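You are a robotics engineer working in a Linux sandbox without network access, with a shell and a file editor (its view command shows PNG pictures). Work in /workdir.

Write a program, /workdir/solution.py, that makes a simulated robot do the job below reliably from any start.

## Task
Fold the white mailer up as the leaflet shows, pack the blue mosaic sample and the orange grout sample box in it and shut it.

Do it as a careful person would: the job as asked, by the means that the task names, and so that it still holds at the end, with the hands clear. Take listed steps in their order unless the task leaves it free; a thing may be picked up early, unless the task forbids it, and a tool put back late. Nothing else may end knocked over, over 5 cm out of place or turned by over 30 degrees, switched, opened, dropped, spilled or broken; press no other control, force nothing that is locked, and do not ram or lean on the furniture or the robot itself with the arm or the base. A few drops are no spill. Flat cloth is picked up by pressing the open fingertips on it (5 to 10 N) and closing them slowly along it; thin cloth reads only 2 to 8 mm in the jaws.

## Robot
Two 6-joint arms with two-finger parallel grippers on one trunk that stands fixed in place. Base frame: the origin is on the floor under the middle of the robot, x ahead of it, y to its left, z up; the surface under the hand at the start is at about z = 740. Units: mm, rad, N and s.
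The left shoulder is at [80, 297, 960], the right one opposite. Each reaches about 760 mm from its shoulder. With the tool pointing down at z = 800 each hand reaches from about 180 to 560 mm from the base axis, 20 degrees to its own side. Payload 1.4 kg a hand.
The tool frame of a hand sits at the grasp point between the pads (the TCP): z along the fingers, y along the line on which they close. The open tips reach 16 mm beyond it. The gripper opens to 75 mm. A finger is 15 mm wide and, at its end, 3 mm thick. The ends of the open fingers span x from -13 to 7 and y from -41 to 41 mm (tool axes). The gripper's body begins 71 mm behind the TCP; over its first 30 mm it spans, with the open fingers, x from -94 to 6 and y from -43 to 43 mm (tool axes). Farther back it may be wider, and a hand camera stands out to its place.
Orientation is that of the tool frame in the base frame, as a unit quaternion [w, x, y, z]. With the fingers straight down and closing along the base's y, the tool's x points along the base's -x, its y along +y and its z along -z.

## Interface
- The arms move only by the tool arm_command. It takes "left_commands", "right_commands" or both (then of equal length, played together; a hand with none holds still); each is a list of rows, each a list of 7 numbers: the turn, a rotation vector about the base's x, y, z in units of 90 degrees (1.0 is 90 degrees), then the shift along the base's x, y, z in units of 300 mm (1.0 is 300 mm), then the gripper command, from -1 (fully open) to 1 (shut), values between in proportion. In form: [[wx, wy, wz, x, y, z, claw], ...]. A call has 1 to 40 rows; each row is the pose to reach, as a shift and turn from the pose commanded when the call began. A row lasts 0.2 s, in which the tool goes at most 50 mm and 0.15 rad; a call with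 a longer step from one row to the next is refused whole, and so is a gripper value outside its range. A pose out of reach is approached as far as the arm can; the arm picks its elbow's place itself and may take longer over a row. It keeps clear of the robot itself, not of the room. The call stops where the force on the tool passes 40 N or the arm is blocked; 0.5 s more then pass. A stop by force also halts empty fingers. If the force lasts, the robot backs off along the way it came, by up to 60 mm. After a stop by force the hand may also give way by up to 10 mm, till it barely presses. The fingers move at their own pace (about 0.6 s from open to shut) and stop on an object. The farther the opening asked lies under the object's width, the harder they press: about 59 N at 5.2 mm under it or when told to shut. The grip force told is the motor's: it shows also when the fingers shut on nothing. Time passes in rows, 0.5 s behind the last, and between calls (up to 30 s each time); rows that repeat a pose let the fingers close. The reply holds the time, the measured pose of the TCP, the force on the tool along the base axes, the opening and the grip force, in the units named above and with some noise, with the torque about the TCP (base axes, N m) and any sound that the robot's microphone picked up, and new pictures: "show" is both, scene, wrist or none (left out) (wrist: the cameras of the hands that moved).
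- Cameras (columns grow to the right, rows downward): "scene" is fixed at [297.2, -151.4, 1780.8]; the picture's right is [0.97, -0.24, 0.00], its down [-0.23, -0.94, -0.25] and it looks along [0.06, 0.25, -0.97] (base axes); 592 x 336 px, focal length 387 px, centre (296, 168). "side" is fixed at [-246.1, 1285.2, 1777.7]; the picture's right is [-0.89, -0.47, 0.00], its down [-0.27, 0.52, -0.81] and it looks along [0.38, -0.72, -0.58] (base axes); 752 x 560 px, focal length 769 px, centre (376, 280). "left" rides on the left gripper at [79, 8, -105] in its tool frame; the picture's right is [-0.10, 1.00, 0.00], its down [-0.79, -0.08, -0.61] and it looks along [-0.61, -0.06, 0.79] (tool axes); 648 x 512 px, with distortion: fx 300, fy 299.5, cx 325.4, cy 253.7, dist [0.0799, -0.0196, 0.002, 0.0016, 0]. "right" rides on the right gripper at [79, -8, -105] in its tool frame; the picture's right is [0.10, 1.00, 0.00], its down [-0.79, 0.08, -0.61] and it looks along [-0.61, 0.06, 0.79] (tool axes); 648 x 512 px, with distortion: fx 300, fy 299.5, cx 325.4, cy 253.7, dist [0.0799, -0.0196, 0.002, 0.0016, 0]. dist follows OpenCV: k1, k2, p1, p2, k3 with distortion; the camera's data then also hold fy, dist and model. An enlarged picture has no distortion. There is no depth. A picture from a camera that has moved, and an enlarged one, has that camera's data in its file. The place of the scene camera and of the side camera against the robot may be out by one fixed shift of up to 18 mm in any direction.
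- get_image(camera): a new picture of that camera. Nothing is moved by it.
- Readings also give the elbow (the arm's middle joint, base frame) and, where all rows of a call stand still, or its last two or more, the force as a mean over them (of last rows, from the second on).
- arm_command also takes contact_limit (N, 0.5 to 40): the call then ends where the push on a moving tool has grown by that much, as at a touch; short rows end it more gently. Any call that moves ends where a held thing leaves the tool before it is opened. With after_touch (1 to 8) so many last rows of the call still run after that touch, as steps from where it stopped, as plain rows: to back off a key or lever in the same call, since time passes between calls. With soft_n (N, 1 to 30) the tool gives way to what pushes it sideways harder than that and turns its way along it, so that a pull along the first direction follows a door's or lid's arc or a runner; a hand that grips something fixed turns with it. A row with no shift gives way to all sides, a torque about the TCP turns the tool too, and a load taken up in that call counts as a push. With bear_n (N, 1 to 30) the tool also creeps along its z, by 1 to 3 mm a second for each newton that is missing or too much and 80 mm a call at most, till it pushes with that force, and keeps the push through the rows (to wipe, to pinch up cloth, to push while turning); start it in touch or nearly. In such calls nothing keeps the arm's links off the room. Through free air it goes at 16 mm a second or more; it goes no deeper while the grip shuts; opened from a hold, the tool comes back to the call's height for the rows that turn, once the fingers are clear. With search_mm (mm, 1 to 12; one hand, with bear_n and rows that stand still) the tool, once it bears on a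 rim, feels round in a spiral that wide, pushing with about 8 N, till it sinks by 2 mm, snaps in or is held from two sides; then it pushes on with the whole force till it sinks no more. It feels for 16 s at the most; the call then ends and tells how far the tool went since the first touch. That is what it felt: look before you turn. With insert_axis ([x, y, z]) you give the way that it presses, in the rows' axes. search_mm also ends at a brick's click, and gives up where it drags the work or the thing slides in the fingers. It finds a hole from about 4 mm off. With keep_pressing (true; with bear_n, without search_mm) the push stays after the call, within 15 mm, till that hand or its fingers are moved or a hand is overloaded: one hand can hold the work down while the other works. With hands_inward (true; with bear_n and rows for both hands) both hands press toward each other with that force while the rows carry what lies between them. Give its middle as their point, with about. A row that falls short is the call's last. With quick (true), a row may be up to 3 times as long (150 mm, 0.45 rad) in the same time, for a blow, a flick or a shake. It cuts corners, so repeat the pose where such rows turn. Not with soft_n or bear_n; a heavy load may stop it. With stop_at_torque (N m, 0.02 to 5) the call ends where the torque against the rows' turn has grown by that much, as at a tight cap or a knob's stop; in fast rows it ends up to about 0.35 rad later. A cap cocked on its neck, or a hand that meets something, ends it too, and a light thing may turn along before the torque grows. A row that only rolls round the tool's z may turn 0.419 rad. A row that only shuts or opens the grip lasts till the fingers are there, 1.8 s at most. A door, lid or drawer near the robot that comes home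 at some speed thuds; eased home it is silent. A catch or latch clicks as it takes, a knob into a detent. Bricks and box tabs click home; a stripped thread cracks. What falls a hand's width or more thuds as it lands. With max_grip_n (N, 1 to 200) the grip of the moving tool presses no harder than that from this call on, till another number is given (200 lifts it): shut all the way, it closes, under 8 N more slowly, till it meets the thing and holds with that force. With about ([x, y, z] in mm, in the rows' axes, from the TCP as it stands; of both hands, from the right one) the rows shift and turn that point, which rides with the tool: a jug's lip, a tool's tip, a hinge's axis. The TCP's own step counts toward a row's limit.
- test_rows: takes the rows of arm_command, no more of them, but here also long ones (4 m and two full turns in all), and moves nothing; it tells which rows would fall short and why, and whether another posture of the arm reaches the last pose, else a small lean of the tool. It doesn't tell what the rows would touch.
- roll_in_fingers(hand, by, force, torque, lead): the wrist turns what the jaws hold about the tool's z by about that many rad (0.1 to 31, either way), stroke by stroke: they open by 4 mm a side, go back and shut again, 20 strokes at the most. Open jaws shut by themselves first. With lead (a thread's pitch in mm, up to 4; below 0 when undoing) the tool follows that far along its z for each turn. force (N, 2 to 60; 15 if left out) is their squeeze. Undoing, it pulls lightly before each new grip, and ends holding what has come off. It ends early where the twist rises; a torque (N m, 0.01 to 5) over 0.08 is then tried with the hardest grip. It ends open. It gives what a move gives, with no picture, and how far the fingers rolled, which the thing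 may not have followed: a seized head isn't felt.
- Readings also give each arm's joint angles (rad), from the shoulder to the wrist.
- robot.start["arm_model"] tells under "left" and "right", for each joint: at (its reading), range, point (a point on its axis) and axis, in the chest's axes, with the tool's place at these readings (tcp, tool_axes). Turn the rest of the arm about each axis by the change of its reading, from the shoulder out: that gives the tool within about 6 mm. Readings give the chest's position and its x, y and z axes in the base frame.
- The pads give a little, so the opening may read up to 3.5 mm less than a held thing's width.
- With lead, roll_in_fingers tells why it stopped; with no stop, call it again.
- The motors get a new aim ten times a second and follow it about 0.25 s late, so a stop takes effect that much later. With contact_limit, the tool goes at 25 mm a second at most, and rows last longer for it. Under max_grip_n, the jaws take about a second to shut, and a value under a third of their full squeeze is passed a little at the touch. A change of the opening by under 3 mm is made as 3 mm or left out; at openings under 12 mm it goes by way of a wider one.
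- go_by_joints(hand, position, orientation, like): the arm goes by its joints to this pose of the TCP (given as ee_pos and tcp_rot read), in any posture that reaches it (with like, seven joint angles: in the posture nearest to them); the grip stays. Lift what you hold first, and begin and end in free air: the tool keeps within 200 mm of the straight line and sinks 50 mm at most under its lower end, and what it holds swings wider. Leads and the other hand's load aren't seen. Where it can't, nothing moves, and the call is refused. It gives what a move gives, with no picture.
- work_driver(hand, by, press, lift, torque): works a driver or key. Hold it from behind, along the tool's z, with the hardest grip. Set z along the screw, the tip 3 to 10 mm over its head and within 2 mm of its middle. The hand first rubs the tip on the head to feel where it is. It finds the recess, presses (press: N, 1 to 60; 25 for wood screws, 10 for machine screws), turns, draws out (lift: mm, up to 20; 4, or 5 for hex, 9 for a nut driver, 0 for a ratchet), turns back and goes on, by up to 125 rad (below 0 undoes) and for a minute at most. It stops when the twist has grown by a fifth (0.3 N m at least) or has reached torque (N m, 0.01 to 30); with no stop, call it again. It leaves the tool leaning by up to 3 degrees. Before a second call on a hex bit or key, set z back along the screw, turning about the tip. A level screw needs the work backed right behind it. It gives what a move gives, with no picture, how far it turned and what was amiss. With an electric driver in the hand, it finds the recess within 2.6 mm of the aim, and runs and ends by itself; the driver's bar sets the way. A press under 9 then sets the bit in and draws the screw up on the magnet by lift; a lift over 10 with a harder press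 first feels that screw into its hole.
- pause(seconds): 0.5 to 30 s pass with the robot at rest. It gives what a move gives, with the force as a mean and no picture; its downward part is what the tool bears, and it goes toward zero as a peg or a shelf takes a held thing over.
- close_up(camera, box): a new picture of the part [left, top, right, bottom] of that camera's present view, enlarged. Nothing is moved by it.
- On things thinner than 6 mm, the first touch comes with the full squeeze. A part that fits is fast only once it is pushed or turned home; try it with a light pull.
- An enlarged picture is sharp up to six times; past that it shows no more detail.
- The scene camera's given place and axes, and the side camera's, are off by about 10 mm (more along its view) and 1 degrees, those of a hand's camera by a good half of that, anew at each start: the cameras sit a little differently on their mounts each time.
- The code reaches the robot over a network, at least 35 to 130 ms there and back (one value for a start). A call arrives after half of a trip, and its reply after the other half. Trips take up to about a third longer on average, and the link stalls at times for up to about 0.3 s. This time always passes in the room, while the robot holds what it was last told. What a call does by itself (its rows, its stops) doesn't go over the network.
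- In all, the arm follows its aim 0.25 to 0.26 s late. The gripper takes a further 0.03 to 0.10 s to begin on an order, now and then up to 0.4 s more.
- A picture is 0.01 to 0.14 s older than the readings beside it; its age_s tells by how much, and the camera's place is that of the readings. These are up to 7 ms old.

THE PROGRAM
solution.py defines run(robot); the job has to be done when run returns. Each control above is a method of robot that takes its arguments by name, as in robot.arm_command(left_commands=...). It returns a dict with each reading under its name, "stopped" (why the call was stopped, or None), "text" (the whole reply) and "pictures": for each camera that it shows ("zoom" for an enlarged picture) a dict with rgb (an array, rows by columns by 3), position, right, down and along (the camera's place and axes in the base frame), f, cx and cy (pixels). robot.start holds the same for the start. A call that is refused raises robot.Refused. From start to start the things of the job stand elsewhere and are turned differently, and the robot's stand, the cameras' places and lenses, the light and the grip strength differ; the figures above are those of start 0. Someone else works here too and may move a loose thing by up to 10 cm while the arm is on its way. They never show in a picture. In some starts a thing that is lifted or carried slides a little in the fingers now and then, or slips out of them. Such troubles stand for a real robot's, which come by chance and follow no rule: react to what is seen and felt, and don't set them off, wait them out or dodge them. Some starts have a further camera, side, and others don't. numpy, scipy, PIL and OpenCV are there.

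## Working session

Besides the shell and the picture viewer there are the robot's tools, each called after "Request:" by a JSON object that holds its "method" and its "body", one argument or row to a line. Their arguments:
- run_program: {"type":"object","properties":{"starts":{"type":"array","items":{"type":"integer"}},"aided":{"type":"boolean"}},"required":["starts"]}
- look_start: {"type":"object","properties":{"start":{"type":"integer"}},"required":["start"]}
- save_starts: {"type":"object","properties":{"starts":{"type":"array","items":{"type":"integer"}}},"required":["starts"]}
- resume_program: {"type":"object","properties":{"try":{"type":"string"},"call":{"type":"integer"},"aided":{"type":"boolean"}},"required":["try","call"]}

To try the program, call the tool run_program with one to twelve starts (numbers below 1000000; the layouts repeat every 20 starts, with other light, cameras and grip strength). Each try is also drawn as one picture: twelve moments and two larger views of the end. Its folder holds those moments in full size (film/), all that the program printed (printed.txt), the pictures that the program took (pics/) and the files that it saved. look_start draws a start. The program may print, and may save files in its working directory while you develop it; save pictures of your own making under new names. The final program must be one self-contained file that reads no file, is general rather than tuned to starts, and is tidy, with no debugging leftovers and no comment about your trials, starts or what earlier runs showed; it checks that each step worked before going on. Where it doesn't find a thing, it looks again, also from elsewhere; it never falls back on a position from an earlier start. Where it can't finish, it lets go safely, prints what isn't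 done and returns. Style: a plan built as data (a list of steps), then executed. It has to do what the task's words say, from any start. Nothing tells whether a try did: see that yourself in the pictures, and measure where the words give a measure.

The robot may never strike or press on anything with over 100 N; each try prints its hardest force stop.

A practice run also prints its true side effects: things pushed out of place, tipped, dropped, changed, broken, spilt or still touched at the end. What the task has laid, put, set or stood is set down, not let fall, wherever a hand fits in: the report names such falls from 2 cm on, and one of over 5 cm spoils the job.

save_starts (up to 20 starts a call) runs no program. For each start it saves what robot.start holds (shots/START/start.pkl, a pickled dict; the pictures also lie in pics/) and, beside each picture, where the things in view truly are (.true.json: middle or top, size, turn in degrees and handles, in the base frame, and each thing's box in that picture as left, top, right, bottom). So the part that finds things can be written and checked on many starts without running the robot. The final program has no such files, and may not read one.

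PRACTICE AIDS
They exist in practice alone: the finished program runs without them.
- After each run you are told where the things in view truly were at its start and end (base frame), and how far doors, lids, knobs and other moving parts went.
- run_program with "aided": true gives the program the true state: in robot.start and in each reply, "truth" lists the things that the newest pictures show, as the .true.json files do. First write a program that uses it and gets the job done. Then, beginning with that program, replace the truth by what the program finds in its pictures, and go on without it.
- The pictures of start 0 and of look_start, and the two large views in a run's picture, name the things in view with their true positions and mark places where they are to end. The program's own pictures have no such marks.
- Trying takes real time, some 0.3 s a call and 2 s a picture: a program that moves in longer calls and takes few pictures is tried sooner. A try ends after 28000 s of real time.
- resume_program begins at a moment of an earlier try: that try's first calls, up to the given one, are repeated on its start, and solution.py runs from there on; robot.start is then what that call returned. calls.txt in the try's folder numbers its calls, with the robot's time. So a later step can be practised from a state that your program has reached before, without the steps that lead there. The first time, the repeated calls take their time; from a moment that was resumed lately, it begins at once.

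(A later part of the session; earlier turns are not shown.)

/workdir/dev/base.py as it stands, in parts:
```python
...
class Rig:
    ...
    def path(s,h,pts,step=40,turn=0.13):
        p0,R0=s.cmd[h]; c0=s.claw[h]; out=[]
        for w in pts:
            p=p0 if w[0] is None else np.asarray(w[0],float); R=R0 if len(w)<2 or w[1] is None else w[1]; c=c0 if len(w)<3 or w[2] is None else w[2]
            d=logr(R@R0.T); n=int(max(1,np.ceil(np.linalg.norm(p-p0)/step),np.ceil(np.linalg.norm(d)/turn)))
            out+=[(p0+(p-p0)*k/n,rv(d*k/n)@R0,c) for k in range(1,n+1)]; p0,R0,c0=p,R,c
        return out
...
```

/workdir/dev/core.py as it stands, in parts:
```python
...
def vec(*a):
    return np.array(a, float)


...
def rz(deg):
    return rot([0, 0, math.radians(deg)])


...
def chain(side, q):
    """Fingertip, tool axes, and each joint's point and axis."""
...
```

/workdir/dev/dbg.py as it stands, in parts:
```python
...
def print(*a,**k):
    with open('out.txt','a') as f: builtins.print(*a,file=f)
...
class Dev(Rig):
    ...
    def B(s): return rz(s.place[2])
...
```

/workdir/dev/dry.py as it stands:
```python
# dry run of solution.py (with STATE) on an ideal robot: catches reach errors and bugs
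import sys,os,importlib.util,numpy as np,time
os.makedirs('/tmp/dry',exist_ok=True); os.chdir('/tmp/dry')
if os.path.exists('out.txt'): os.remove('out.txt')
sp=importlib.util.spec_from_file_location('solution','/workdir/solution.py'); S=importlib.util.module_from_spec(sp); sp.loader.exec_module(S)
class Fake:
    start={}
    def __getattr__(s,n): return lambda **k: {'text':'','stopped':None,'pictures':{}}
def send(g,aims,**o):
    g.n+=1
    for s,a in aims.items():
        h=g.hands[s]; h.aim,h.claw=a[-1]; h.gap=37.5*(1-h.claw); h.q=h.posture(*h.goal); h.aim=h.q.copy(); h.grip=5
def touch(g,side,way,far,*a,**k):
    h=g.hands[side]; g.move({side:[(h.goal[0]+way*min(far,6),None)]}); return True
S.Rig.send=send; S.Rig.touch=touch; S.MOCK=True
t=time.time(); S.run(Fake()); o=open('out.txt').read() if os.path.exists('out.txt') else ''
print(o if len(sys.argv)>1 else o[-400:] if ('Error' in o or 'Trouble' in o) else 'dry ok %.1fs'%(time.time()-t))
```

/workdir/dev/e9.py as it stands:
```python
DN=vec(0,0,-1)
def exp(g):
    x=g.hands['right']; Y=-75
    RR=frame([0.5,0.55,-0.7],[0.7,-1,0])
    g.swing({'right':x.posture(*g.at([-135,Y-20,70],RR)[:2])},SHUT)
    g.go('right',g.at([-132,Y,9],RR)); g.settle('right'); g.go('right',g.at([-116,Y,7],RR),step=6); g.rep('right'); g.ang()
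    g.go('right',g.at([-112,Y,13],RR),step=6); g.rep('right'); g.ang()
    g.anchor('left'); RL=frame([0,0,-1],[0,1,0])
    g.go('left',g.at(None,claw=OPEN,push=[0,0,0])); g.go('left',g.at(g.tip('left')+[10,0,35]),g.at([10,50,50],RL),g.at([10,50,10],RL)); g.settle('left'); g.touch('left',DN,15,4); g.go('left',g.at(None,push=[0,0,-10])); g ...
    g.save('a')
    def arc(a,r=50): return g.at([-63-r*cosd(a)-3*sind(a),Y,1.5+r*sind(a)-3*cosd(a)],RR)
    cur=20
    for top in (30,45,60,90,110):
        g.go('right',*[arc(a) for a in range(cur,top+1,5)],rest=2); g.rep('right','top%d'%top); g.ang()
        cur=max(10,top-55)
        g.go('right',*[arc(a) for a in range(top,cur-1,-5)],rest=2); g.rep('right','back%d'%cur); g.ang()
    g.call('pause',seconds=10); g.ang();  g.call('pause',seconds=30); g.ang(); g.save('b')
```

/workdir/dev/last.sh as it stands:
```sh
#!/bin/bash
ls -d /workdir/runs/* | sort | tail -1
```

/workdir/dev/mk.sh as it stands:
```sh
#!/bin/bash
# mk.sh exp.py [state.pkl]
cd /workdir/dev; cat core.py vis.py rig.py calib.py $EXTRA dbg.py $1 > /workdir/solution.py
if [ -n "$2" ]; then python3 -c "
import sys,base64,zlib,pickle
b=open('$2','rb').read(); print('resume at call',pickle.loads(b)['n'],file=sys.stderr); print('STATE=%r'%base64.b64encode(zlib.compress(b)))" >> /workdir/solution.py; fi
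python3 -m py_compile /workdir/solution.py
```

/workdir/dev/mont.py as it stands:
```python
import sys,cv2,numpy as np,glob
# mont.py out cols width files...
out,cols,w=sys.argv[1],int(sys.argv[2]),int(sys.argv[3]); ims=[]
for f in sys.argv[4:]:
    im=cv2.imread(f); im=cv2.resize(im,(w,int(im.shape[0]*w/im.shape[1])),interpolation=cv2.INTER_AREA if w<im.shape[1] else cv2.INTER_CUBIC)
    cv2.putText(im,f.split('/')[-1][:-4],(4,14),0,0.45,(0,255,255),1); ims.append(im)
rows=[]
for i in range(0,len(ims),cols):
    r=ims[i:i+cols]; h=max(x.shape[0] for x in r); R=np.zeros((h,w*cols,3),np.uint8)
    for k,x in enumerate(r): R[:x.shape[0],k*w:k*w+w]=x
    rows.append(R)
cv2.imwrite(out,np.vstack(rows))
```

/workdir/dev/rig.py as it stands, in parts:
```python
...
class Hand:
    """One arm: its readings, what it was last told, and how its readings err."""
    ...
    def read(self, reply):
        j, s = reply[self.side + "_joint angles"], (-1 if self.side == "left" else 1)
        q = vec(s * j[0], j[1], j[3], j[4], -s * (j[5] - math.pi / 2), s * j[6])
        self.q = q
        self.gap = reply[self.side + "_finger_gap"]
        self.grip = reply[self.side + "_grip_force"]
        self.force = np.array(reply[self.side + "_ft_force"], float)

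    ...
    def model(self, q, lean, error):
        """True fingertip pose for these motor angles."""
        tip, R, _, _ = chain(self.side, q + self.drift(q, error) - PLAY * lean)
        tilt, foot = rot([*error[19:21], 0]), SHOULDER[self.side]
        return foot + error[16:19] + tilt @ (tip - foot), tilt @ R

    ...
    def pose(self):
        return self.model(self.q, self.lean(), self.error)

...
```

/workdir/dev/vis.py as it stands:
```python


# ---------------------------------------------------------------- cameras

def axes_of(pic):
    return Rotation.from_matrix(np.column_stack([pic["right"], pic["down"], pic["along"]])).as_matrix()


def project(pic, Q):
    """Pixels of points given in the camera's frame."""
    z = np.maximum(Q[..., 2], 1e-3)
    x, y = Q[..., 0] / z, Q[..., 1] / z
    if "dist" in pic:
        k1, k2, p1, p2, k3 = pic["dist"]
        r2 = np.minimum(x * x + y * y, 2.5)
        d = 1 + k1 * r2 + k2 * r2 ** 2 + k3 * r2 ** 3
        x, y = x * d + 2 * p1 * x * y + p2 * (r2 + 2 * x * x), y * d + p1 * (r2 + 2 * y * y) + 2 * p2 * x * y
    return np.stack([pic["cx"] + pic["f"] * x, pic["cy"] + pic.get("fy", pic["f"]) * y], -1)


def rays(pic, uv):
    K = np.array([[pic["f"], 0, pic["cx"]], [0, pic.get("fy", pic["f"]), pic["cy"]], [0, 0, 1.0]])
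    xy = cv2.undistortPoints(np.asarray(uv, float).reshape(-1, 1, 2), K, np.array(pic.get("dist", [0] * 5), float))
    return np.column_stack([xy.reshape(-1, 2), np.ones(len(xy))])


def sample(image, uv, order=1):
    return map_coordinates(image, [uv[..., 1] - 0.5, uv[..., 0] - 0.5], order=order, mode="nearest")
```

Request:
{"method": "resume_program", "body": {
  "try": "007_start3",
  "call": 20
}}

```text
start 3: the program ran to its end; ended at 104 s after 421 calls; force stops 0; side effects: none; picture: runs/026_start3/film.png
truly, at the start (base frame, mm): white mailer middle [397.0, 145.0, 741.0], turned -91.0 degrees; blue mosaic sample middle [439.0, -185.0, 760.0], turned -83.0 degrees; white mailer inside top [401.0, 145.0, 743.0], turned -91.0 degrees; orange grout sample box middle [528.0, -176.0, 761.0], turned -88.0 degrees; white mailer front wall middle [302.0, 147.0, 741.0], turned to 0.0 degrees (shut 90.0, open 0.0); white mailer left front ear middle [305.0, 275.0, 741.0], turned to -0.0 degrees (shut 90.0, open 0.0); white mailer left outer wall middle [400.0, 280.0, 741.0], turned to 0.0 degrees (shut 90.0, open 0.0); white mailer left wall top middle [400.0, 314.0, 741.0], turned to 0.0 degrees (shut 90.0, open 0.0); white mailer back wall middle [493.0, 143.0, 741.0], turned to -0.0 degrees (shut 90.0, open 0.0); white mailer left back ear middle [494.0, 271.0, 741.0], turned to 0.0 degrees (shut 90.0, open 0.0); white mailer right front ear middle [300.0, 18.0, 741.0], turned to -0.0 degrees (shut 90.0, open 0.0); white mailer left inner wall middle [401.0, 349.0, 741.0], turned to 0.0 degrees (shut 90.0, open 0.0); white mailer right outer wall middle [394.0, 10.0, 741.0], turned to 0.0 degrees (shut 90.0, open 0.0); blue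 work shorts middle [514.0, -368.0, 772.0], its own corners (two of the hem, then the upper outer ends) [[554.0, -320.0, 741.0], [444.0, -340.0, 741.0], [427.0, -317.0, 766.0], [557.0, -277.0, 745.0]], the middle of its top edge [429.0, -360.0, 785.0], 20% lying open; white mailer right wall top middle [393.0, -25.0, 741.0], turned to 0.0 degrees (shut 90.0, open 0.0); white mailer right back ear middle [489.0, 14.0, 741.0], turned to 0.0 degrees (shut 90.0, open 0.0)
truly, at the end (base frame, mm): white mailer middle [397.0, 145.0, 741.0], turned -91.0 degrees; blue mosaic sample middle [439.0, -185.0, 760.0], turned -83.0 degrees; white mailer inside top [401.0, 145.0, 743.0], turned -91.0 degrees; orange grout sample box middle [528.0, -176.0, 761.0], turned -88.0 degrees; white mailer left front ear middle [305.0, 275.0, 741.0], turned to -0.0 degrees (shut 90.0, open 0.0); white mailer left inner wall middle [401.0, 349.0, 741.0], turned to 0.0 degrees (shut 90.0, open 0.0)
truly, parts that move: white mailer front wall turns from 90 (shut) to 0 (open) degrees: 0 at the start, 0 to 0 on the way, 0 at the end; white mailer left front ear turns from 90 (shut) to 0 (open) degrees: -0 at the start, -0 to -0 on the way, -0 at the end; white mailer left outer wall turns from 90 (shut) to 0 (open) degrees: 0 at the start, 0 to 0 on the way, 0 at the end; white mailer left wall top turns from 90 (shut) to 0 (open) degrees: 0 at the start, 0 to 0 on the way, 0 at the end; white mailer back wall turns from 90 (shut) to 0 (open) degrees: -0 at the start, -0 to -0 on the way, -0 at the end; white mailer left back ear turns from 90 (shut) to 0 (open) degrees: 0 at the start, 0 to 0 on the way, 0 at the end; white mailer right front ear turns from 90 (shut) to 0 (open) degrees: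 -0 at the start, -0 to -0 on the way, -0 at the end; white mailer left inner wall turns from 90 (shut) to 0 (open) degrees: 0 at the start, 0 to 0 on the way, 0 at the end
```

```bash
cd /workdir; cat $(dev/last.sh)/out.txt | cut -c1-250 | head; python3 -c "
import pickle,collections,re
D=pickle.load(open('$(dev/last.sh)/probe.pkl','rb')); print(len(D))
for i in (0,1,2,120,200,201,202,203): print(D[i][0],D[i][3][:500])
print(collections.Counter(re.sub(r'[\d.]+','#',t.split('(')[1].split(';')[0]) for d in D for r,t in d[2].values() if t))
"; ls -la $(dev/last.sh)/film
```

```text
15 row 27 goes too far
20 row 28 goes too far
23 row 31 goes too far
26 row 26 goes too far
56 row 22 goes too far
62 row 16 goes too far
64 row 34 goes too far
66 row 12 goes too far
69 row 29 goes too far
76 row 20 goes too far
349
0 right hand would fall short: row 1, 2, 3, 4, 5, 6, 7, 8, 9, 10, 11, 14, 15, 16, 17, 18, 19, 20, 21, 22, 23, 24, 25, 26, 27, 28, 29, 30, 31, 32, 33, 34, 35, 36 (row 1: the arm would meet the robot's body; short by 42.0 mm and 0.244 rad; another posture of the arm reaches the last pose)
1 right hand would fall short: row 1, 2, 3, 4, 5, 6, 7, 8, 9, 10, 11, 12, 13, 14, 15, 16, 17, 18, 19, 20, 21, 22, 23, 24, 25, 26, 27, 28, 29, 30, 31, 32, 33, 34, 35, 36 (row 1: the arm would meet the robot's body; short by 131.0 mm and 0.576 rad; no clear posture reaches the last pose from here; it does with the tool turned by [-0.209, 0.14, 0.0] rad about the base axes)
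2 right hand would fall short: row 1, 2, 3, 4, 5, 6, 7, 8, 9, 10, 11, 12, 13, 14, 15, 16, 17, 18, 19, 20, 21, 22, 23, 24, 25, 26, 27, 28, 29, 30, 31, 32, 33, 34, 35, 36 (row 1: the arm would meet the robot's body; short by 447.0 mm and 1.588 rad; another posture of the arm reaches the last pose)
134 left hand would fall short: row 1, 2, 3, 4, 5, 6, 7, 8, 9, 10, 11, 12, 13, 14, 15, 16, 17, 18, 19, 20, 21, 22, 23, 24, 25, 26, 27, 28, 29, 30, 31, 32, 33, 34, 35, 36 (row 1: the arm would meet the robot's body; short by 97.0 mm and 0.384 rad; no clear posture reaches the last pose from here)
239 left hand would fall short: row 1, 2, 3, 4, 5, 6, 7, 8, 9, 10, 11, 12, 13, 14, 15, 16, 17, 18, 19, 20, 21, 22, 23, 24, 25, 26, 27, 28, 29, 30, 31, 32, 33, 34, 35, 36 (row 1: the arm would meet the robot's body; short by 333.0 mm and 0.908 rad; another posture of the arm reaches the last pose)
right hand would fall short: row 1, 2, 3, 4, 5, 15, 33, 35 (row 1: joint 4, 6 at its end (1 is at the shoulder); short by 414.0 mm and 1.728 rad; another posture of the arm reaches the last pose)
240 left hand would fall short: row 8, 11, 13, 16, 17, 22, 24, 26, 27, 28, 33 (row 8: the arm would meet the other arm; short by 9.0 mm and 0.035 rad; another posture of the arm reaches the last pose)
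right hand would fall short: row 11, 13, 16, 22, 23, 24, 28 (row 11: the arm would meet the other arm; short by 18.0 mm and 0.122 rad; another posture of the arm reaches the last pose)
241 right hand would fall short: row 1, 2, 3, 4, 5, 6, 7, 8, 9, 10, 11, 12, 13, 14, 15, 16, 17, 18, 19, 20, 21, 22, 23, 24, 25, 26, 27, 28, 29, 30, 31, 32, 33, 34, 35, 36 (row 1: the arm would meet the robot's body; short by 654.0 mm and 2.182 rad; another posture of the arm reaches the last pose)
242 left hand would fall short: row 1, 11, 12, 14 (row 1: the arm would meet the other arm; short by 31.0 mm and 0.087 rad; another posture of the arm reaches the last pose)
right hand would fall short: row 1, 10, 11, 14, 33, 34, 35, 36 (row 1: the arm would meet the other arm; short by 57.0 mm and 0.175 rad; another posture of the arm reaches the last pose)
Counter({'row #: the arm would meet the other arm': 230, "row #: the arm would meet the robot's body": 201, 'row #: joint # at its end ': 51, 'row #: joint #, # at its end ': 3})
total 3096
drwxr-xr-x 2 agent agent   4096 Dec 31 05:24 .
drwxr-xr-x 4 agent agent   4096 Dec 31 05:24 ..
-rw-r--r-- 1 agent agent 307297 Jan  1  1970 00_66s.png
-rw-r--r-- 1 agent agent 251256 Jan  1  1970 01_71s.png
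-rw-r--r-- 1 agent agent 251256 Jan  1  1970 02_71s.png
-rw-r--r-- 1 agent agent 251289 Jan  1  1970 03_76s.png
-rw-r--r-- 1 agent agent 251145 Jan  1  1970 04_81s.png
-rw-r--r-- 1 agent agent 251264 Jan  1  1970 05_86s.png
-rw-r--r-- 1 agent agent 251264 Jan  1  1970 06_86s.png
-rw-r--r-- 1 agent agent 251240 Jan  1  1970 07_91s.png
-rw-r--r-- 1 agent agent 251174 Jan  1  1970 08_96s.png
-rw-r--r-- 1 agent agent 251213 Jan  1  1970 09_101s.png
-rw-r--r-- 1 agent agent 251213 Jan  1  1970 10_101s.png
-rw-r--r-- 1 agent agent 308023 Jan  1  1970 11_104s.png
```

View /workdir/runs/026_start3/film/11_104s.png

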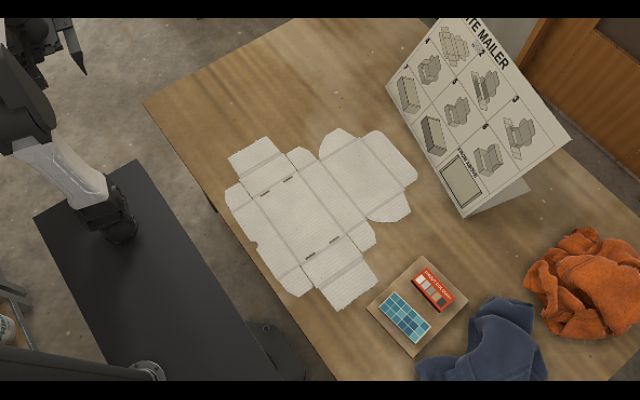

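```bash
cd /workdir; python3 dev/mont.py /tmp/m.png 3 500 shots/{1,5,8,12,14,17}/pics/*side.png
```

```text
(no output)
```

View /tmp/m.png

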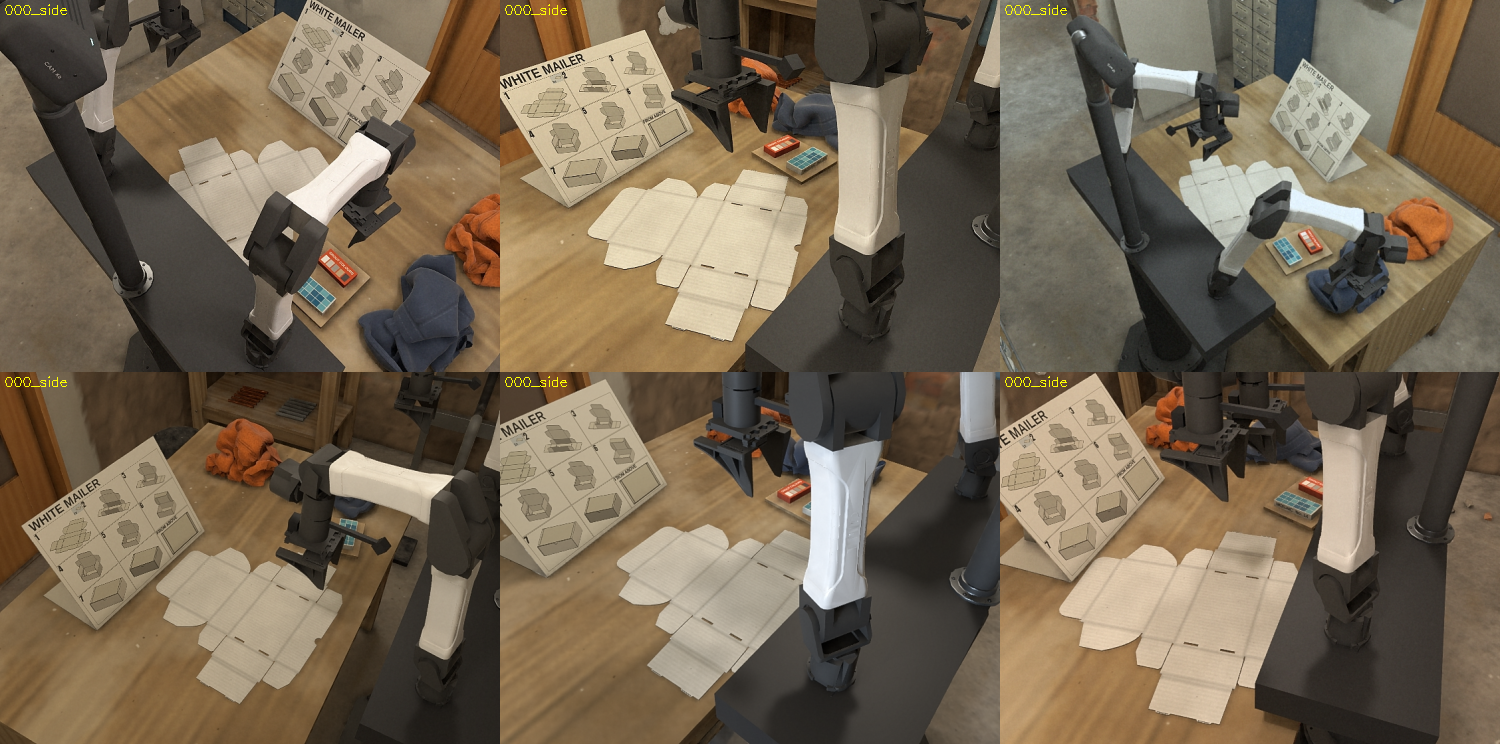

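```bash
cd /workdir/dev; cat > an7.py <<'EOF'
import pickle,numpy as np
from core import *
np.set_printoptions(precision=1,suppress=True,linewidth=170)
D=pickle.load(open('../runs/026_start3/probe.pkl','rb'))
def seg(a,b,r,n): return [(*(np.array(a)+(np.array(b)-np.array(a))*t),r) for t in np.linspace(0,1,n)]
def balls(side,q,gap):
    tip,R,P,A=chain(side,q); T=[];N=[]
    def add(name,L,tool=True):
        for *p,r in L: T.append((*(tip+R@p if tool else p),r)); N.append(name)
    for s in(1,-1):
        h=gap/2
        add('fing',[(0,s*(h+2),-6,7),(-6,s*(h+3),-18,12),(-8,s*(h+6),-36,14),(-27,s*(h+6),-36,12),(-10,s*(h+11),-56,15),(-35,s*(h+11),-56,15),(-60,s*(h+11),-60,14),(-82,s*(h+12),-68,14)])
        add('body',seg((-82,s*31,-88),(-6,s*31,-88),14,4))
    add('body',seg((-82,0,-88),(-6,0,-88),14,4))
    add('motor',seg((-44,0,-120),(-44,0,-200),29,5))
    add('cam',[(85,8 if side=='left' else -8,-134,16)]); add('stalk',seg((0,0,-134),(65,0,-134),7,4))
    add('j5a',seg(P[4]+A[4]*25,P[4]+A[4]*65,30,3),False)
    add('j5b',seg(P[4]-A[4]*10,P[4]-A[4]*20,30,2),False)
    add('wrist',seg(P[3],P[3]+(P[4]-P[3])*.4+A[4]*40,32,3),False)
    add('fore',seg(P[3],P[2],32,8),False)
    return np.array(T),np.array(N)
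def boxd(B,lo,hi):
    d=np.maximum(lo-B[:,:3],B[:,:3]-hi); return np.linalg.norm(np.maximum(d,0),axis=1)+np.minimum(d.max(1),0)-B[:,3]
if __name__=='__main__':
  S=[];AA=[]
  for k,W,bad,_ in D:
    gap=75 if k%2 else 0
    for s in W:
        rows,t=bad[s]
        for i in range(1,36):
            if len(W)==1:
                if i+1 not in rows: S.append((0,*balls(s,W[s][i],gap)))
                elif i not in rows: S.append((1,*balls(s,W[s][i],gap)))
    if len(W)==2:
        rows=set(bad['left'][0])|set(bad['right'][0])
        for i in range(1,36):
            if i+1 not in rows or i not in rows: AA.append((int(i+1 in rows),balls('left',W['left'][i],gap),balls('right',W['right'][i],gap)))
  pickle.dump((S,AA),open('/tmp/S.pkl','wb'))
  y=np.array([s[0] for s in S]); print(len(y),y.sum(),len(AA),sum(a[0] for a in AA))
  Bs=np.array([s[1] for s in S]); N=S[0][2]
  best=[]
  for x in (130,140,150,160,170):
    for z0 in (830,845,860):
      for z1 in (880,890,900,915):
        d=boxd(Bs.reshape(-1,4),vec(-100,-450,z0),vec(x,450,z1)).reshape(len(S),-1).min(1)
        e=[(((d<m)&(y==0)).sum()+((d>=m)&(y==1)).sum(),m) for m in range(-10,40,2)]; best.append((min(e),x,z0,z1))
  print(sorted(best)[:6]); (_,m),x,z0,z1=sorted(best)[0]
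  d=boxd(Bs.reshape(-1,4),vec(-100,-450,z0),vec(x,450,z1)).reshape(len(S),-1); w=N[d.argmin(1)]; d=d.min(1)
  for n in set(N): print(n,'free lowest',np.sort(d[(w==n)&(y==0)])[:5],'fail pct',np.percentile(d[(w==n)&(y==1)],[50,75,90,100]) if ((w==n)&(y==1)).any() else None,((w==n)&(y==1)).sum())
  y=np.array([a[0] for a in AA]); dd=[];ww=[]
  for _,(a,_),(b,_) in AA:
      M=np.linalg.norm(a[:,None,:3]-b[None,:,:3],axis=2)-a[:,None,3]-b[None,:,3]; i,j=np.unravel_index(M.argmin(),M.shape); dd.append(M.min()); ww.append('-'.join(sorted([N[i],N[j]])))
  dd=np.array(dd);ww=np.array(ww)
  for n in sorted(set(ww)):
      if ((ww==n)&(y==1)).sum()>3: print(n,'free lowest',np.sort(dd[(ww==n)&(y==0)])[:4],'fail pct',np.percentile(dd[(ww==n)&(y==1)],[50,75,90,100]),((ww==n)&(y==1)).sum())
EOF
python3 an7.py
```

```text
1231 154 4527 408
[((np.int64(91), -8), 170, 830, 880), ((np.int64(95), -8), 170, 845, 880), ((np.int64(95), -4), 160, 830, 880), ((np.int64(96), -4), 160, 845, 880), ((np.int64(103), 2), 150, 830, 880), ((np.int64(105), -4), 160, 860, 880)]
cam free lowest [-24.8 -20.  -19.5 -19.  -18.6] fail pct [-22.8 -12.1   0.5  41.4] 41
stalk free lowest [-15.6 -13.2 -13.1   2.2   6.2] fail pct [-21.1  -9.4  -6.9   7.4] 12
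fing free lowest [-30.3 -21.8 -17.3 -15.7 -12.7] fail pct [-11.3   1.1  16.3  51.1] 75
wrist free lowest [5.6] fail pct [-29.4 -29.4 -29.4 -29.4] 1
j5b free lowest [-27.5 -22.4 -21.9 -15.9 -13.7] fail pct [-21.1 -21.1 -21.1 -21.1] 1
motor free lowest [] fail pct [-33.2 -32.2 -31.5 -31.1] 2
fore free lowest [124.6 129.3 130. ] fail pct None 0
body free lowest [-0.7  3.4  7.6  8.1  9.5] fail pct [-5.2  7.  10.9 22. ] 22
j5a free lowest [] fail pct None 0
body-body free lowest [-23.9 -23.2 -22.7 -21.5] fail pct [-12.1  -4.8  15.8 106.2] 18
body-cam free lowest [-28.4 -27.7 -26.2 -24.7] fail pct [-4.5 33.3 79.4 86.4] 10
body-fing free lowest [-28.3 -25.  -24.8 -24.5] fail pct [-16.1  -7.6  13.4 157.8] 60
body-j5a free lowest [-39.5 -39.  -38.4 -38.2] fail pct [-10.    5.2  13.   40.9] 26
body-motor free lowest [-41.  -39.5 -39.  -36.2] fail pct [-27.  -23.6 -20.4   0.3] 22
cam-fing free lowest [-24.4 -22.3 -22.2 -21.9] fail pct [ 8.9 34.6 60.  95.1] 14
cam-j5a free lowest [-38.7 -38.2 -37.1 -36.3] fail pct [-2.5  2.5 22.7 97.1] 34
cam-motor free lowest [-40.7 -37.  -35.2 -35.1] fail pct [-24.9 -10.9  -1.2   1.4] 20
fing-fing free lowest [-25.6 -25.3 -24.7 -24. ] fail pct [ -4.6  31.5 105.8 184.5] 48
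fing-j5a free lowest [-41.9 -38.  -37.  -36.5] fail pct [-4.6  4.7  9.7 21. ] 23
fing-motor free lowest [-41.2 -40.  -39.4 -39.4] fail pct [-25.8 -20.9 -11.2  10.4] 36
fing-stalk free lowest [-19.6 -17.8 -16.3 -15.5] fail pct [-10.7  -5.4   2.1   9. ] 7
fore-j5a free lowest [-53.1 -52.6 -52.2 -48. ] fail pct [-25.7 -11.1  -6.4  -5.3] 6
fore-wrist free lowest [-57.9 -57.4 -56.1 -53.1] fail pct [-29.4 -16.6  -2.9  11.4] 7
j5a-j5a free lowest [-53.4 -52.8 -52.  -51.3] fail pct [-24.4 -14.3 -10.6   1.1] 15
j5a-motor free lowest [-53.6 -52.6 -52.3 -51.7] fail pct [-38.1 -17.2   5.2   7.4] 15
j5a-wrist free lowest [-56.5 -56.4 -55.7 -55.6] fail pct [-29.1  -6.7   5.2  15.5] 13
```

```bash
cd /workdir/dev; cat > an8.py <<'EOF'
from an7 import *
import math
for j in ([1.279,0.483,0,2.169,0.002,2.164,-0.719],[1.14,0.358,0,2.395,-0.307,1.805,-1.072]):
    q=vec(j[0],j[1],j[3],j[4],-(j[5]-math.pi/2),j[6]); B,N=balls('right',q,0); d=boxd(B,vec(-100,-450,845),vec(150,450,885)); i=np.argsort(d)[:4]; print(N[i],d[i],B[i])
S,AA=pickle.load(open('/tmp/S.pkl','rb')); y=np.array([s[0] for s in S]); Bs=np.array([s[1] for s in S]); N=S[0][2]
# how deep do free poses go: max of x needed
F=Bs[y==0]
for z in range(800,930,10):
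    h=F[...,3]**2-(F[...,2]-z)**2; m=(h>0)&(np.abs(F[...,1])<420); x=(F[...,0]-np.sqrt(np.maximum(h,0)))[m]; print(z,np.sort(x)[:5],np.broadcast_to(N,m.shape)[m][np.argsort(x)[:5]])
EOF
python3 an8.py
```

```text
['motor' 'j5b' 'motor' 'j5b'] [15.1 16.3 16.8 21.2] [[186.7  39.8 909.4  29. ]
 [154.3  13.9 931.1  30. ]
 [173.8  35.6 924.1  29. ]
 [156.8  22.4 935.7  30. ]]
['body' 'j5b' 'j5b' 'motor'] [26.7 28.4 35.5 36.8] [[190.7  44.2 861.7  14. ]
 [182.3 -33.8 933.6  30. ]
 [185.5 -26.9 940.   30. ]
 [208.7  -0.  914.9  29. ]]
800 [164.8 165.6 166.4 167.4 167.9] ['fing' 'fing' 'fing' 'fing' 'cam']
810 [160.  160.2 162.  165.  165.2] ['fing' 'fing' 'fing' 'fing' 'fing']
820 [163.8 164.5 164.6 165.8 167.9] ['fing' 'fing' 'fing' 'fing' 'fing']
830 [165.1 166.5 166.6 166.9 167.7] ['j5b' 'fing' 'fing' 'fing' 'fing']
840 [158.7 158.8 162.4 165.4 166.9] ['fing' 'fing' 'j5b' 'fing' 'j5b']
850 [143.9 161.7 162.2 163.1 164.9] ['fing' 'fing' 'fing' 'j5b' 'fing']
860 [135.5 135.7 137.6 139.7 141.7] ['fing' 'cam' 'cam' 'fing' 'fing']
870 [ 88.   92.9  94.8 107.1 113.6] ['cam' 'cam' 'cam' 'cam' 'cam']
880 [84.1 86.7 88.6 92.4 94.5] ['cam' 'cam' 'cam' 'cam' 'cam']
890 [76.4 81.4 88.7 91.3 93.1] ['cam' 'cam' 'cam' 'cam' 'cam']
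900 [72.7 85.2 85.9 90.5 90.7] ['cam' 'cam' 'cam' 'cam' 'cam']
910 [-6.4 62.8 76.  81.2 83.5] ['cam' 'cam' 'cam' 'cam' 'cam']
920 [-14.6  61.1  75.9  77.4  89.4] ['cam' 'cam' 'cam' 'cam' 'cam']
```

```bash
cd /workdir/dev; cat > an8.py <<'EOF'
from an7 import *
import math
S,AA=pickle.load(open('/tmp/S.pkl','rb')); y=np.array([s[0] for s in S]); Bs=np.array([s[1] for s in S]); N=S[0][2]
best=[]
for x in (150,160,170):
    for z0 in (700,780,800,815):
      for z1 in (850,860,870):
        d=boxd(Bs.reshape(-1,4),vec(-100,-450,z0),vec(x,450,z1)).reshape(len(S),-1).min(1)
        e=[(int(((d<m)&(y==0)).sum()+((d>=m)&(y==1)).sum()),m) for m in range(-10,40,2)]; best.append((min(e),x,z0,z1))
print(sorted(best)[:8]); (_,m),x,z0,z1=sorted(best)[0]
d=boxd(Bs.reshape(-1,4),vec(-100,-450,z0),vec(x,450,z1)).reshape(len(S),-1); w=N[d.argmin(1)]; k=d.argmin(1); d=d.min(1)
for n in set(N): print(n,'free lowest',np.sort(d[(w==n)&(y==0)])[:5],'fail top',np.sort(d[(w==n)&(y==1)])[::-1][:12],((w==n)&(y==1)).sum())
for j in ([1.279,0.483,0,2.169,0.002,2.164,-0.719],[1.14,0.358,0,2.395,-0.307,1.805,-1.072]):
    q=vec(j[0],j[1],j[3],j[4],-(j[5]-math.pi/2),j[6]); B,N=balls('right',q,0); d=boxd(B,vec(-100,-450,z0),vec(x,450,z1)); i=np.argsort(d)[:4]; print(N[i],d[i],i)
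EOF
python3 an8.py
```

```text
[((65, 8), 160, 800, 850), ((67, -10), 170, 780, 870), ((67, 0), 160, 780, 860), ((68, -6), 170, 780, 860), ((68, 8), 160, 815, 850), ((68, 12), 150, 800, 850), ((69, 8), 160, 780, 850), ((70, -10), 170, 700, 870)]
fing free lowest [-1.4 -0.5 -0.3 -0.   1.6] fail top [61.1 60.9 59.  48.1 45.9 42.9 36.8 36.3 35.3 34.2 30.3 28.9] 91
motor free lowest [] fail top [-34.9] 1
wrist free lowest [26.2] fail top [] 0
body free lowest [ 9.  16.1 21.3 24.5 26.3] fail top [22.4 21.8 17.7 16.2 14.5  8.3  1.  -1.5 -2.4 -3.6 -6.  -6.5] 16
j5b free lowest [-17.5  -4.2   2.2   3.3   6. ] fail top [-45.] 1
cam free lowest [ 0.5  5.2  5.2  8.7 10. ] fail top [30.5 24.5 18.  17.4 15.9  8.6  7.7  7.3  6.1  5.7  5.1  4.2] 44
stalk free lowest [14.4 16.8 20.  32.3] fail top [-25.5] 1
fore free lowest [] fail top [] 0
j5a free lowest [] fail top [] 0
['body' 'body' 'body' 'motor'] [13.8 20.9 28.  30.8] [ 8  9 10 28]
['body' 'body' 'fing' 'body'] [18.8 31.7 39.7 45.6] [ 8  9  7 10]
```

```bash
cd /workdir/dev
cat >> dry.py <<'EOF'
EOF
python3 - <<'EOF'
s=open('dry.py').read()
s=s.replace("def send(g,aims,**o):\n    g.n+=1\n","""sys.path.insert(0,'/workdir/dev')
def seg(a,b,r,n): return [(*(np.array(a)+(np.array(b)-np.array(a))*t),r) for t in np.linspace(0,1,n)]
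src=open('/workdir/dev/an7.py').read(); ns=dict(S.__dict__,seg=seg); exec(src[src.index('def balls'):src.index("if __name__")],ns)
def send(g,aims,**o):
    g.n+=1; n=max(map(len,aims.values())); last={s:h.aim for s,h in g.hands.items()}; wp=wh=99
    for k in range(n):
        nxt={s:(aims[s][min(k,len(aims[s])-1)][0] if s in aims else last[s]) for s in last}
        m=1+int(max(np.abs(nxt[s]-last[s]).max() for s in last)/0.08)
        for t in np.arange(1,m+1)/m:
            B={s:ns['balls'](s,last[s]+t*(nxt[s]-last[s]),g.hands[s].gap)[0] for s in last}; a,b=B.values()
            wp=min(wp,min(ns['boxd'](B[s],S.vec(-100,-450,795),S.vec(160,450,860)).min() for s in aims))
            wh=min(wh,(np.linalg.norm(a[:,None,:3]-b[None,:,:3],axis=2)-a[:,None,3]-b[None,:,3]).min())
        last=nxt
    if wp<15 or wh<12: print('call',g.n,'platform %.0f hands %.0f'%(wp,wh))
""")
open('dry.py','w').write(s)
EOF
python3 dry.py >/dev/null 2>&1; ./mk.sh e9.py ../runs/019_start3/state_x.pkl; python3 dry.py
sed -i 's/RR=frame(\[0.5,0.55,-0.7\],\[0.7,-1,0\])/RR=frame([0.5,0.4,-0.75],[0.,-1,0])/; s/\[-135,Y-20,70\]/[-115,Y-70,55]/; s/g.go(.right.,g.at(\[-132,Y,9\],RR))/g.go("right",g.at([-134,Y-30,35],RR),g.at([-132,Y,9],RR))/' e9.py;  ./mk.sh e9.py ../runs/019_start3/state_x.pkl; python3 dry.py
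```

```text
call 42 platform -24 hands 30
call 43 platform -28 hands 15
call 44 platform -27 hands 4
call 46 platform -12 hands -0
call 53 platform -6 hands 59
call 55 platform -19 hands 59
call 57 platform -19 hands 49
call 59 platform -20 hands 49
call 61 platform -20 hands 40
call 63 platform -20 hands 40
call 65 platform -20 hands 28
call 67 platform -6 hands 30
call 69 platform -6 hands 23
call 71 platform 11 hands 23
dry ok 0.3s
call 42 platform 15 hands 66
call 43 platform -0 hands -10
call 44 platform 3 hands -14
call 46 platform 19 hands -15
call 48 platform 88 hands -11
call 49 platform 99 hands 0
call 55 platform 4 hands 54
call 57 platform 4 hands 46
call 59 platform 4 hands 46
call 61 platform 4 hands 37
call 63 platform 4 hands 37
call 65 platform 4 hands 23
call 69 platform 24 hands 11
call 71 platform 41 hands 11
dry ok 0.3sresume at call 41
resume at call 41
```

```bash
cd /workdir/dev; sed -i 's/RR=frame(\[0.5,0.4,-0.75\],\[0.,-1,0\])/RR=frame([0.38,0.62,-0.7],[-0.1,-1,0])/; s/Y=-75/Y=-88/; s/\[10,50,/[10,70,/g' e9.py;  ./mk.sh e9.py ../runs/019_start3/state_x.pkl; python3 dry.py
```

```text
call 43 platform 10 hands 19
dry ok 0.3sresume at call 41
```

Request:
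{"method": "resume_program", "body": {
  "try": "019_start3",
  "call": 41,
  "aided": true
}}

```text
start 3: the program ran to its end; ended at 184 s after 43 calls; force stops 0; side effects: sample mailer back is still touched; picture: runs/027_start3/film.png
truly, at the start (base frame, mm): white mailer middle [397.0, 145.0, 741.0], turned -91.0 degrees; blue mosaic sample middle [439.0, -185.0, 760.0], turned -83.0 degrees; white mailer inside top [401.0, 145.0, 743.0], turned -91.0 degrees; orange grout sample box middle [528.0, -176.0, 761.0], turned -88.0 degrees; white mailer front wall middle [302.0, 147.0, 741.0], turned to 0.0 degrees (shut 90.0, open 0.0); white mailer left front ear middle [305.0, 275.0, 741.0], turned to -0.0 degrees (shut 90.0, open 0.0); white mailer left outer wall middle [400.0, 280.0, 741.0], turned to 0.0 degrees (shut 90.0, open 0.0); white mailer left wall top middle [400.0, 314.0, 741.0], turned to 0.0 degrees (shut 90.0, open 0.0); white mailer back wall middle [493.0, 143.0, 741.0], turned to -0.0 degrees (shut 90.0, open 0.0); white mailer left back ear middle [494.0, 271.0, 741.0], turned to 0.0 degrees (shut 90.0, open 0.0); white mailer right front ear middle [300.0, 18.0, 741.0], turned to -0.0 degrees (shut 90.0, open 0.0); white mailer left inner wall middle [401.0, 349.0, 741.0], turned to 0.0 degrees (shut 90.0, open 0.0); white mailer right outer wall middle [394.0, 10.0, 741.0], turned to 0.0 degrees (shut 90.0, open 0.0); blue work shorts middle [514.0, -368.0, 772.0], its own corners (two of the hem, then the upper outer ends) [[554.0, -320.0, 741.0], [444.0, -340.0, 741.0], [427.0, -317.0, 766.0], [557.0, -277.0, 745.0]], the middle of its top edge [429.0, -360.0, 785.0], 20% lying open; white mailer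 right wall top middle [393.0, -25.0, 741.0], turned to 0.0 degrees (shut 90.0, open 0.0); white mailer right back ear middle [489.0, 14.0, 741.0], turned to 0.0 degrees (shut 90.0, open 0.0)
truly, at the end (base frame, mm): white mailer middle [409.0, 146.0, 742.0], turned -89.0 degrees; blue mosaic sample middle [439.0, -185.0, 760.0], turned -83.0 degrees; white mailer inside top [413.0, 146.0, 743.0], turned -89.0 degrees; orange grout sample box middle [528.0, -176.0, 761.0], turned -88.0 degrees; white mailer right front ear middle [318.0, 15.0, 744.0], turned to 0.1 degrees (shut 90.0, open 0.0); white mailer left outer wall middle [406.0, 281.0, 742.0], turned to 0.5 degrees (shut 90.0, open 0.0); white mailer back wall middle [505.0, 148.0, 741.0], turned to 0.0 degrees (shut 90.0, open 0.0); white mailer left back ear middle [500.0, 277.0, 742.0], turned to 0.0 degrees (shut 90.0, open 0.0); white mailer front wall middle [314.0, 143.0, 744.0], turned to 4.9 degrees (shut 90.0, open 0.0); white mailer left wall top middle [405.0, 316.0, 742.0], turned to -0.0 degrees (shut 90.0, open 0.0); white mailer right outer wall middle [412.0, 11.0, 742.0], turned to 0.0 degrees (shut 90.0, open 0.0); white mailer left front ear middle [312.0, 272.0, 744.0], turned to 0.0 degrees (shut 90.0, open 0.0); white mailer right wall top middle [413.0, -24.0, 742.0], turned to 0.0 degrees (shut 90.0, open 0.0); white mailer left inner wall middle [404.0, 350.0, 742.0], turned to -0.0 degrees (shut 90.0, open 0.0); white mailer right inner wall middle [414.0, -58.0, 742.0], turned to 0.0 degrees (shut 90.0, open 0.0); white mailer left lid wing middle [597.0, 266.0, 742.0], turned to 0.0 degrees (shut 90.0, open 0.0)
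truly, parts that move: white mailer front wall turns from 90 (shut) to 0 (open) degrees: 0 at the start, 0 to 19 on the way, 4.9 at the end; white mailer left front ear turns from 90 (shut) to 0 (open) degrees: -0 at the start, -0 to -0 on the way, 0 at the end; white mailer left outer wall turns from 90 (shut) to 0 (open) degrees: 0 at the start, 0 to 0.5 on the way, 0.5 at the end; white mailer left wall top turns from 90 (shut) to 0 (open) degrees: 0 at the start, 0 to 0 on the way, -0 at the end; white mailer back wall turns from 90 (shut) to 0 (open) degrees: -0 at the start, -0 to 2.6 on the way, 0 at the end; white mailer left back ear turns from 90 (shut) to 0 (open) degrees: 0 at the start, 0 to 0 on the way, 0 at the end; white mailer right front ear turns from 90 (shut) to 0 (open) degrees: -0 at the start, -0 to 0.1 on the way, 0.1 at the end; white mailer left inner wall turns from 90 (shut) to 0 (open) degrees: 0 at the start, 0 to 0 on the way, -0 at the end
```

```bash
cd /workdir; cat $(dev/last.sh)/out.txt | cut -c1-260
```

```text
45  r tip [-121.   -86.8    5.9] err [-5.   1.2 -1.1] rot [0.1 0.6 0.6] F [ 3.7  3.7 -7.4] gap 0.0
46  box (array([ 1., -1.,  0.]), 741.0, 0) FW=19
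47  r tip [-120.1  -88.4    8. ] err [-8.1 -0.4 -5. ] rot [-0.7  1.6  0.9] F [ 1.  -0.3  0.8] gap 0.0
48  box (array([ 1., -1.,  0.]), 741.0, 0) FW=19
59  l tip [36.4 64.8  5.9] err [ 3.4 -0.4 -4.5] rot [-0.5  4.7 -0.1] F [  2.8   0.2 -15.2] gap 74.7
60  box (array([9., 2., 2.]), 742.0, 0) FW=8
SAVED a call 60
61 top30 r tip [-113.7  -89.    20.1] err [-5.9 -1.  -3.8] rot [-0.4  1.   0.7] F [ 0.4 -0.5  0.6] gap 0.0
62  box (array([11.,  1.,  2.]), 744.0, 3) BW=3 FW=8
63 back10 r tip [-113.5  -90.     7.5] err [-0.7 -2.   0.2] rot [-0.  -0.  -0.1] F [ 0.8  1.1 -1.7] gap 0.0
64  box (array([11.,  1.,  3.]), 742.0, 0) FW=8
65 top45 r tip [-99.4 -86.7  36.5] err [1.1 1.3 1.8] rot [ 0.4 -0.1 -0. ] F [-0.7 -0.8  0.9] gap 0.0
66  box (array([11.,  1.,  3.]), 742.0, 0) FW=8
67 back10 r tip [-112.5  -89.5    7.8] err [ 0.3 -1.5  0.6] rot [ 0.2 -0.2 -0.4] F [ 0.5  0.8 -1.5] gap 0.0
68  box (array([12.,  1.,  3.]), 741.0, 0) 
69 top60 r tip [-89.6 -86.3  46.3] err [1.  1.7 3. ] rot [ 0.4 -0.3  0.2] F [-0.5 -0.7  0.8] gap 0.0
70  box (array([12.,  1.,  3.]), 742.0, 0) FW=5
71 back10 r tip [-113.7  -89.9    8.4] err [-1.  -1.9  1.2] rot [-0.  -0.3 -0.1] F [ 1.4  1.9 -3.1] gap 0.0
72  box (array([12.,  1.,  3.]), 741.0, 0) FW=2
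73 top90 r tip [-65.4 -87.1  53.3] err [0.6 0.9 1.8] rot [ 0.1 -0.6  0.3] F [ 1.6  2.1 -4.3] gap 0.0
74  box (array([12.,  1.,  3.]), 742.0, 0) FW=5
75 back35 r tip [-107.1  -89.3   26.5] err [-1.4 -1.3 -1.3] rot [-0.2  0.2 -0. ] F [ 0.8  0.9 -1.1] gap 0.0
76  box (array([12.,  1.,  3.]), 742.0, 0) FW=5
77 top110 r tip [-48.2 -87.5  49.5] err [0.5 0.5 0. ] rot [-0.1 -0.2  0.1] F [ 1.1  1.5 -2.9] gap 0.0
78  box (array([12.,  1.,  3.]), 742.0, 0) FW=5
79 back55 r tip [-94.4 -88.6  40.2] err [-0.3 -0.6 -0.5] rot [-0.1 -0.1 -0.1] F [ 0.8  1.1 -1.6] gap 0.0
80  box (array([12.,  1.,  3.]), 742.0, 0) FW=5
82  box (array([12.,  1.,  3.]), 742.0, 0) FW=5
84  box (array([12.,  1.,  2.]), 742.0, 0) FW=5
SAVED b call 84
```

```bash
cd /workdir/dev; cat > lg.py <<'EOF'
# lg.py run state hand first last : tip (box frame) of aim and of measured, per arm_command
import sys,pickle,numpy as np
src=''.join(open('/workdir/dev/'+f).read() for f in('core.py','vis.py','rig.py')); exec(src); np.set_printoptions(precision=1,suppress=True,linewidth=200)
d=pickle.load(open(sys.argv[2],'rb')); L=pickle.load(open(sys.argv[1]+'/log.pkl','rb')); s=sys.argv[3]
h=Hand.__new__(Hand); h.__dict__.update(d['hands'][s]); O=vec(*d['place'][:2],740); B=rz(d['place'][2])
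for i in range(int(sys.argv[4]),min(len(L),int(sys.argv[5]))):
    h.q,h.aim,F,T=L[i][s]; print(i,'is',B.T@(h.pose()[0]-O),'aim',B.T@(h.model(h.aim,0,h.error)[0]-O),'lag',(h.aim-h.q)*1e3,'F',B.T@F)
EOF
python3 lg.py ../runs/027_start3 ../runs/019_start3/state_x.pkl left 3 17
```

```text
3 is [-90.6  48.9  11. ] aim [-123.    41.   -21.2] lag [ -24.    20.2  149.4 -182.4  -79.2  -12.9] F [-1.7  0.6 23.5]
4 is [-90.7  48.8  10.9] aim [-123.    41.   -21.2] lag [ -24.    20.2  149.4 -182.4  -78.2  -12.9] F [-0.8 -0.4 24.3]
5 is [-82.1  48.9  17.4] aim [-123.    41.   -21.2] lag [ -50.   -37.8  267.4 -306.4  -58.2  -43.9] F [-3.6  0.8  2.1]
6 is [28.5 68.6  7.4] aim [-87.6  50.9  13.1] lag [-124.5 -126.3  251.4   87.4  -94.7 -122.7] F [-0.3  0.3  1.1]
7 is [14.7 71.3  4.6] aim [ 7.1 74.6  4.5] lag [-2.1 -3.9 13.2 13.5  9.6 -9.6] F [ 4.4 -1.   2. ]
8 is [-12.   78.9   8.2] aim [-12.5  77.6   6.9] lag [ -14.2  -70.9  131.3 -163.3   23.2  -22.5] F [ 3.2 -1.1 -0.9]
9 is [53.  48.8 35.4] aim [-35.3  82.9  13.7] lag [-23.3 -86.  288.4 -26.6  58.2 -38.3] F [-0.9  1.2 -0.4]
10 is [33.9 66.  12. ] aim [38.6 47.1 42.1] lag [ -44.3 -152.1  126.3 -135.4   14.4  -73.3] F [-0.3 -0.8  1.2]
11 is [32.7 64.9 11.7] aim [10.2 73.3  8.5] lag [ -9.5 -65.9 145.3 -89.3  27.6 -25.3] F [ 2.2 -0.6 -1.1]
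12 is [32.8 65.3 11.2] aim [11.2 68.6 11.2] lag [-20.6 -74.6 143.3 -89.   25.6 -34.9] F [1.3 0.7 0.9]
13 is [32.5 65.4 10.4] aim [11.2 68.6  9.7] lag [-20.7 -70.8 140.3 -88.8  25.6 -34.9] F [ 0.7 -0.2  1.7]
14 is [33.  65.2 10.4] aim [11.2 68.6  8.2] lag [-20.7 -67.  141.2 -91.5  25.6 -34.9] F [ 0.1 -0.2  1.3]
15 is [36.2 64.4  5.8] aim [11.2 68.6  6.7] lag [ -37.7 -144.2  270.2 -220.2   60.6  -54.9] F [-3.8  0.5  8. ]
16 is [37.3 64.6  6. ] aim [ 13.9  64.9 -12.5] lag [  -7.5  -32.1  153.5 -131.7  -15.8  -14.9] F [-3.   0.1  8. ]
```

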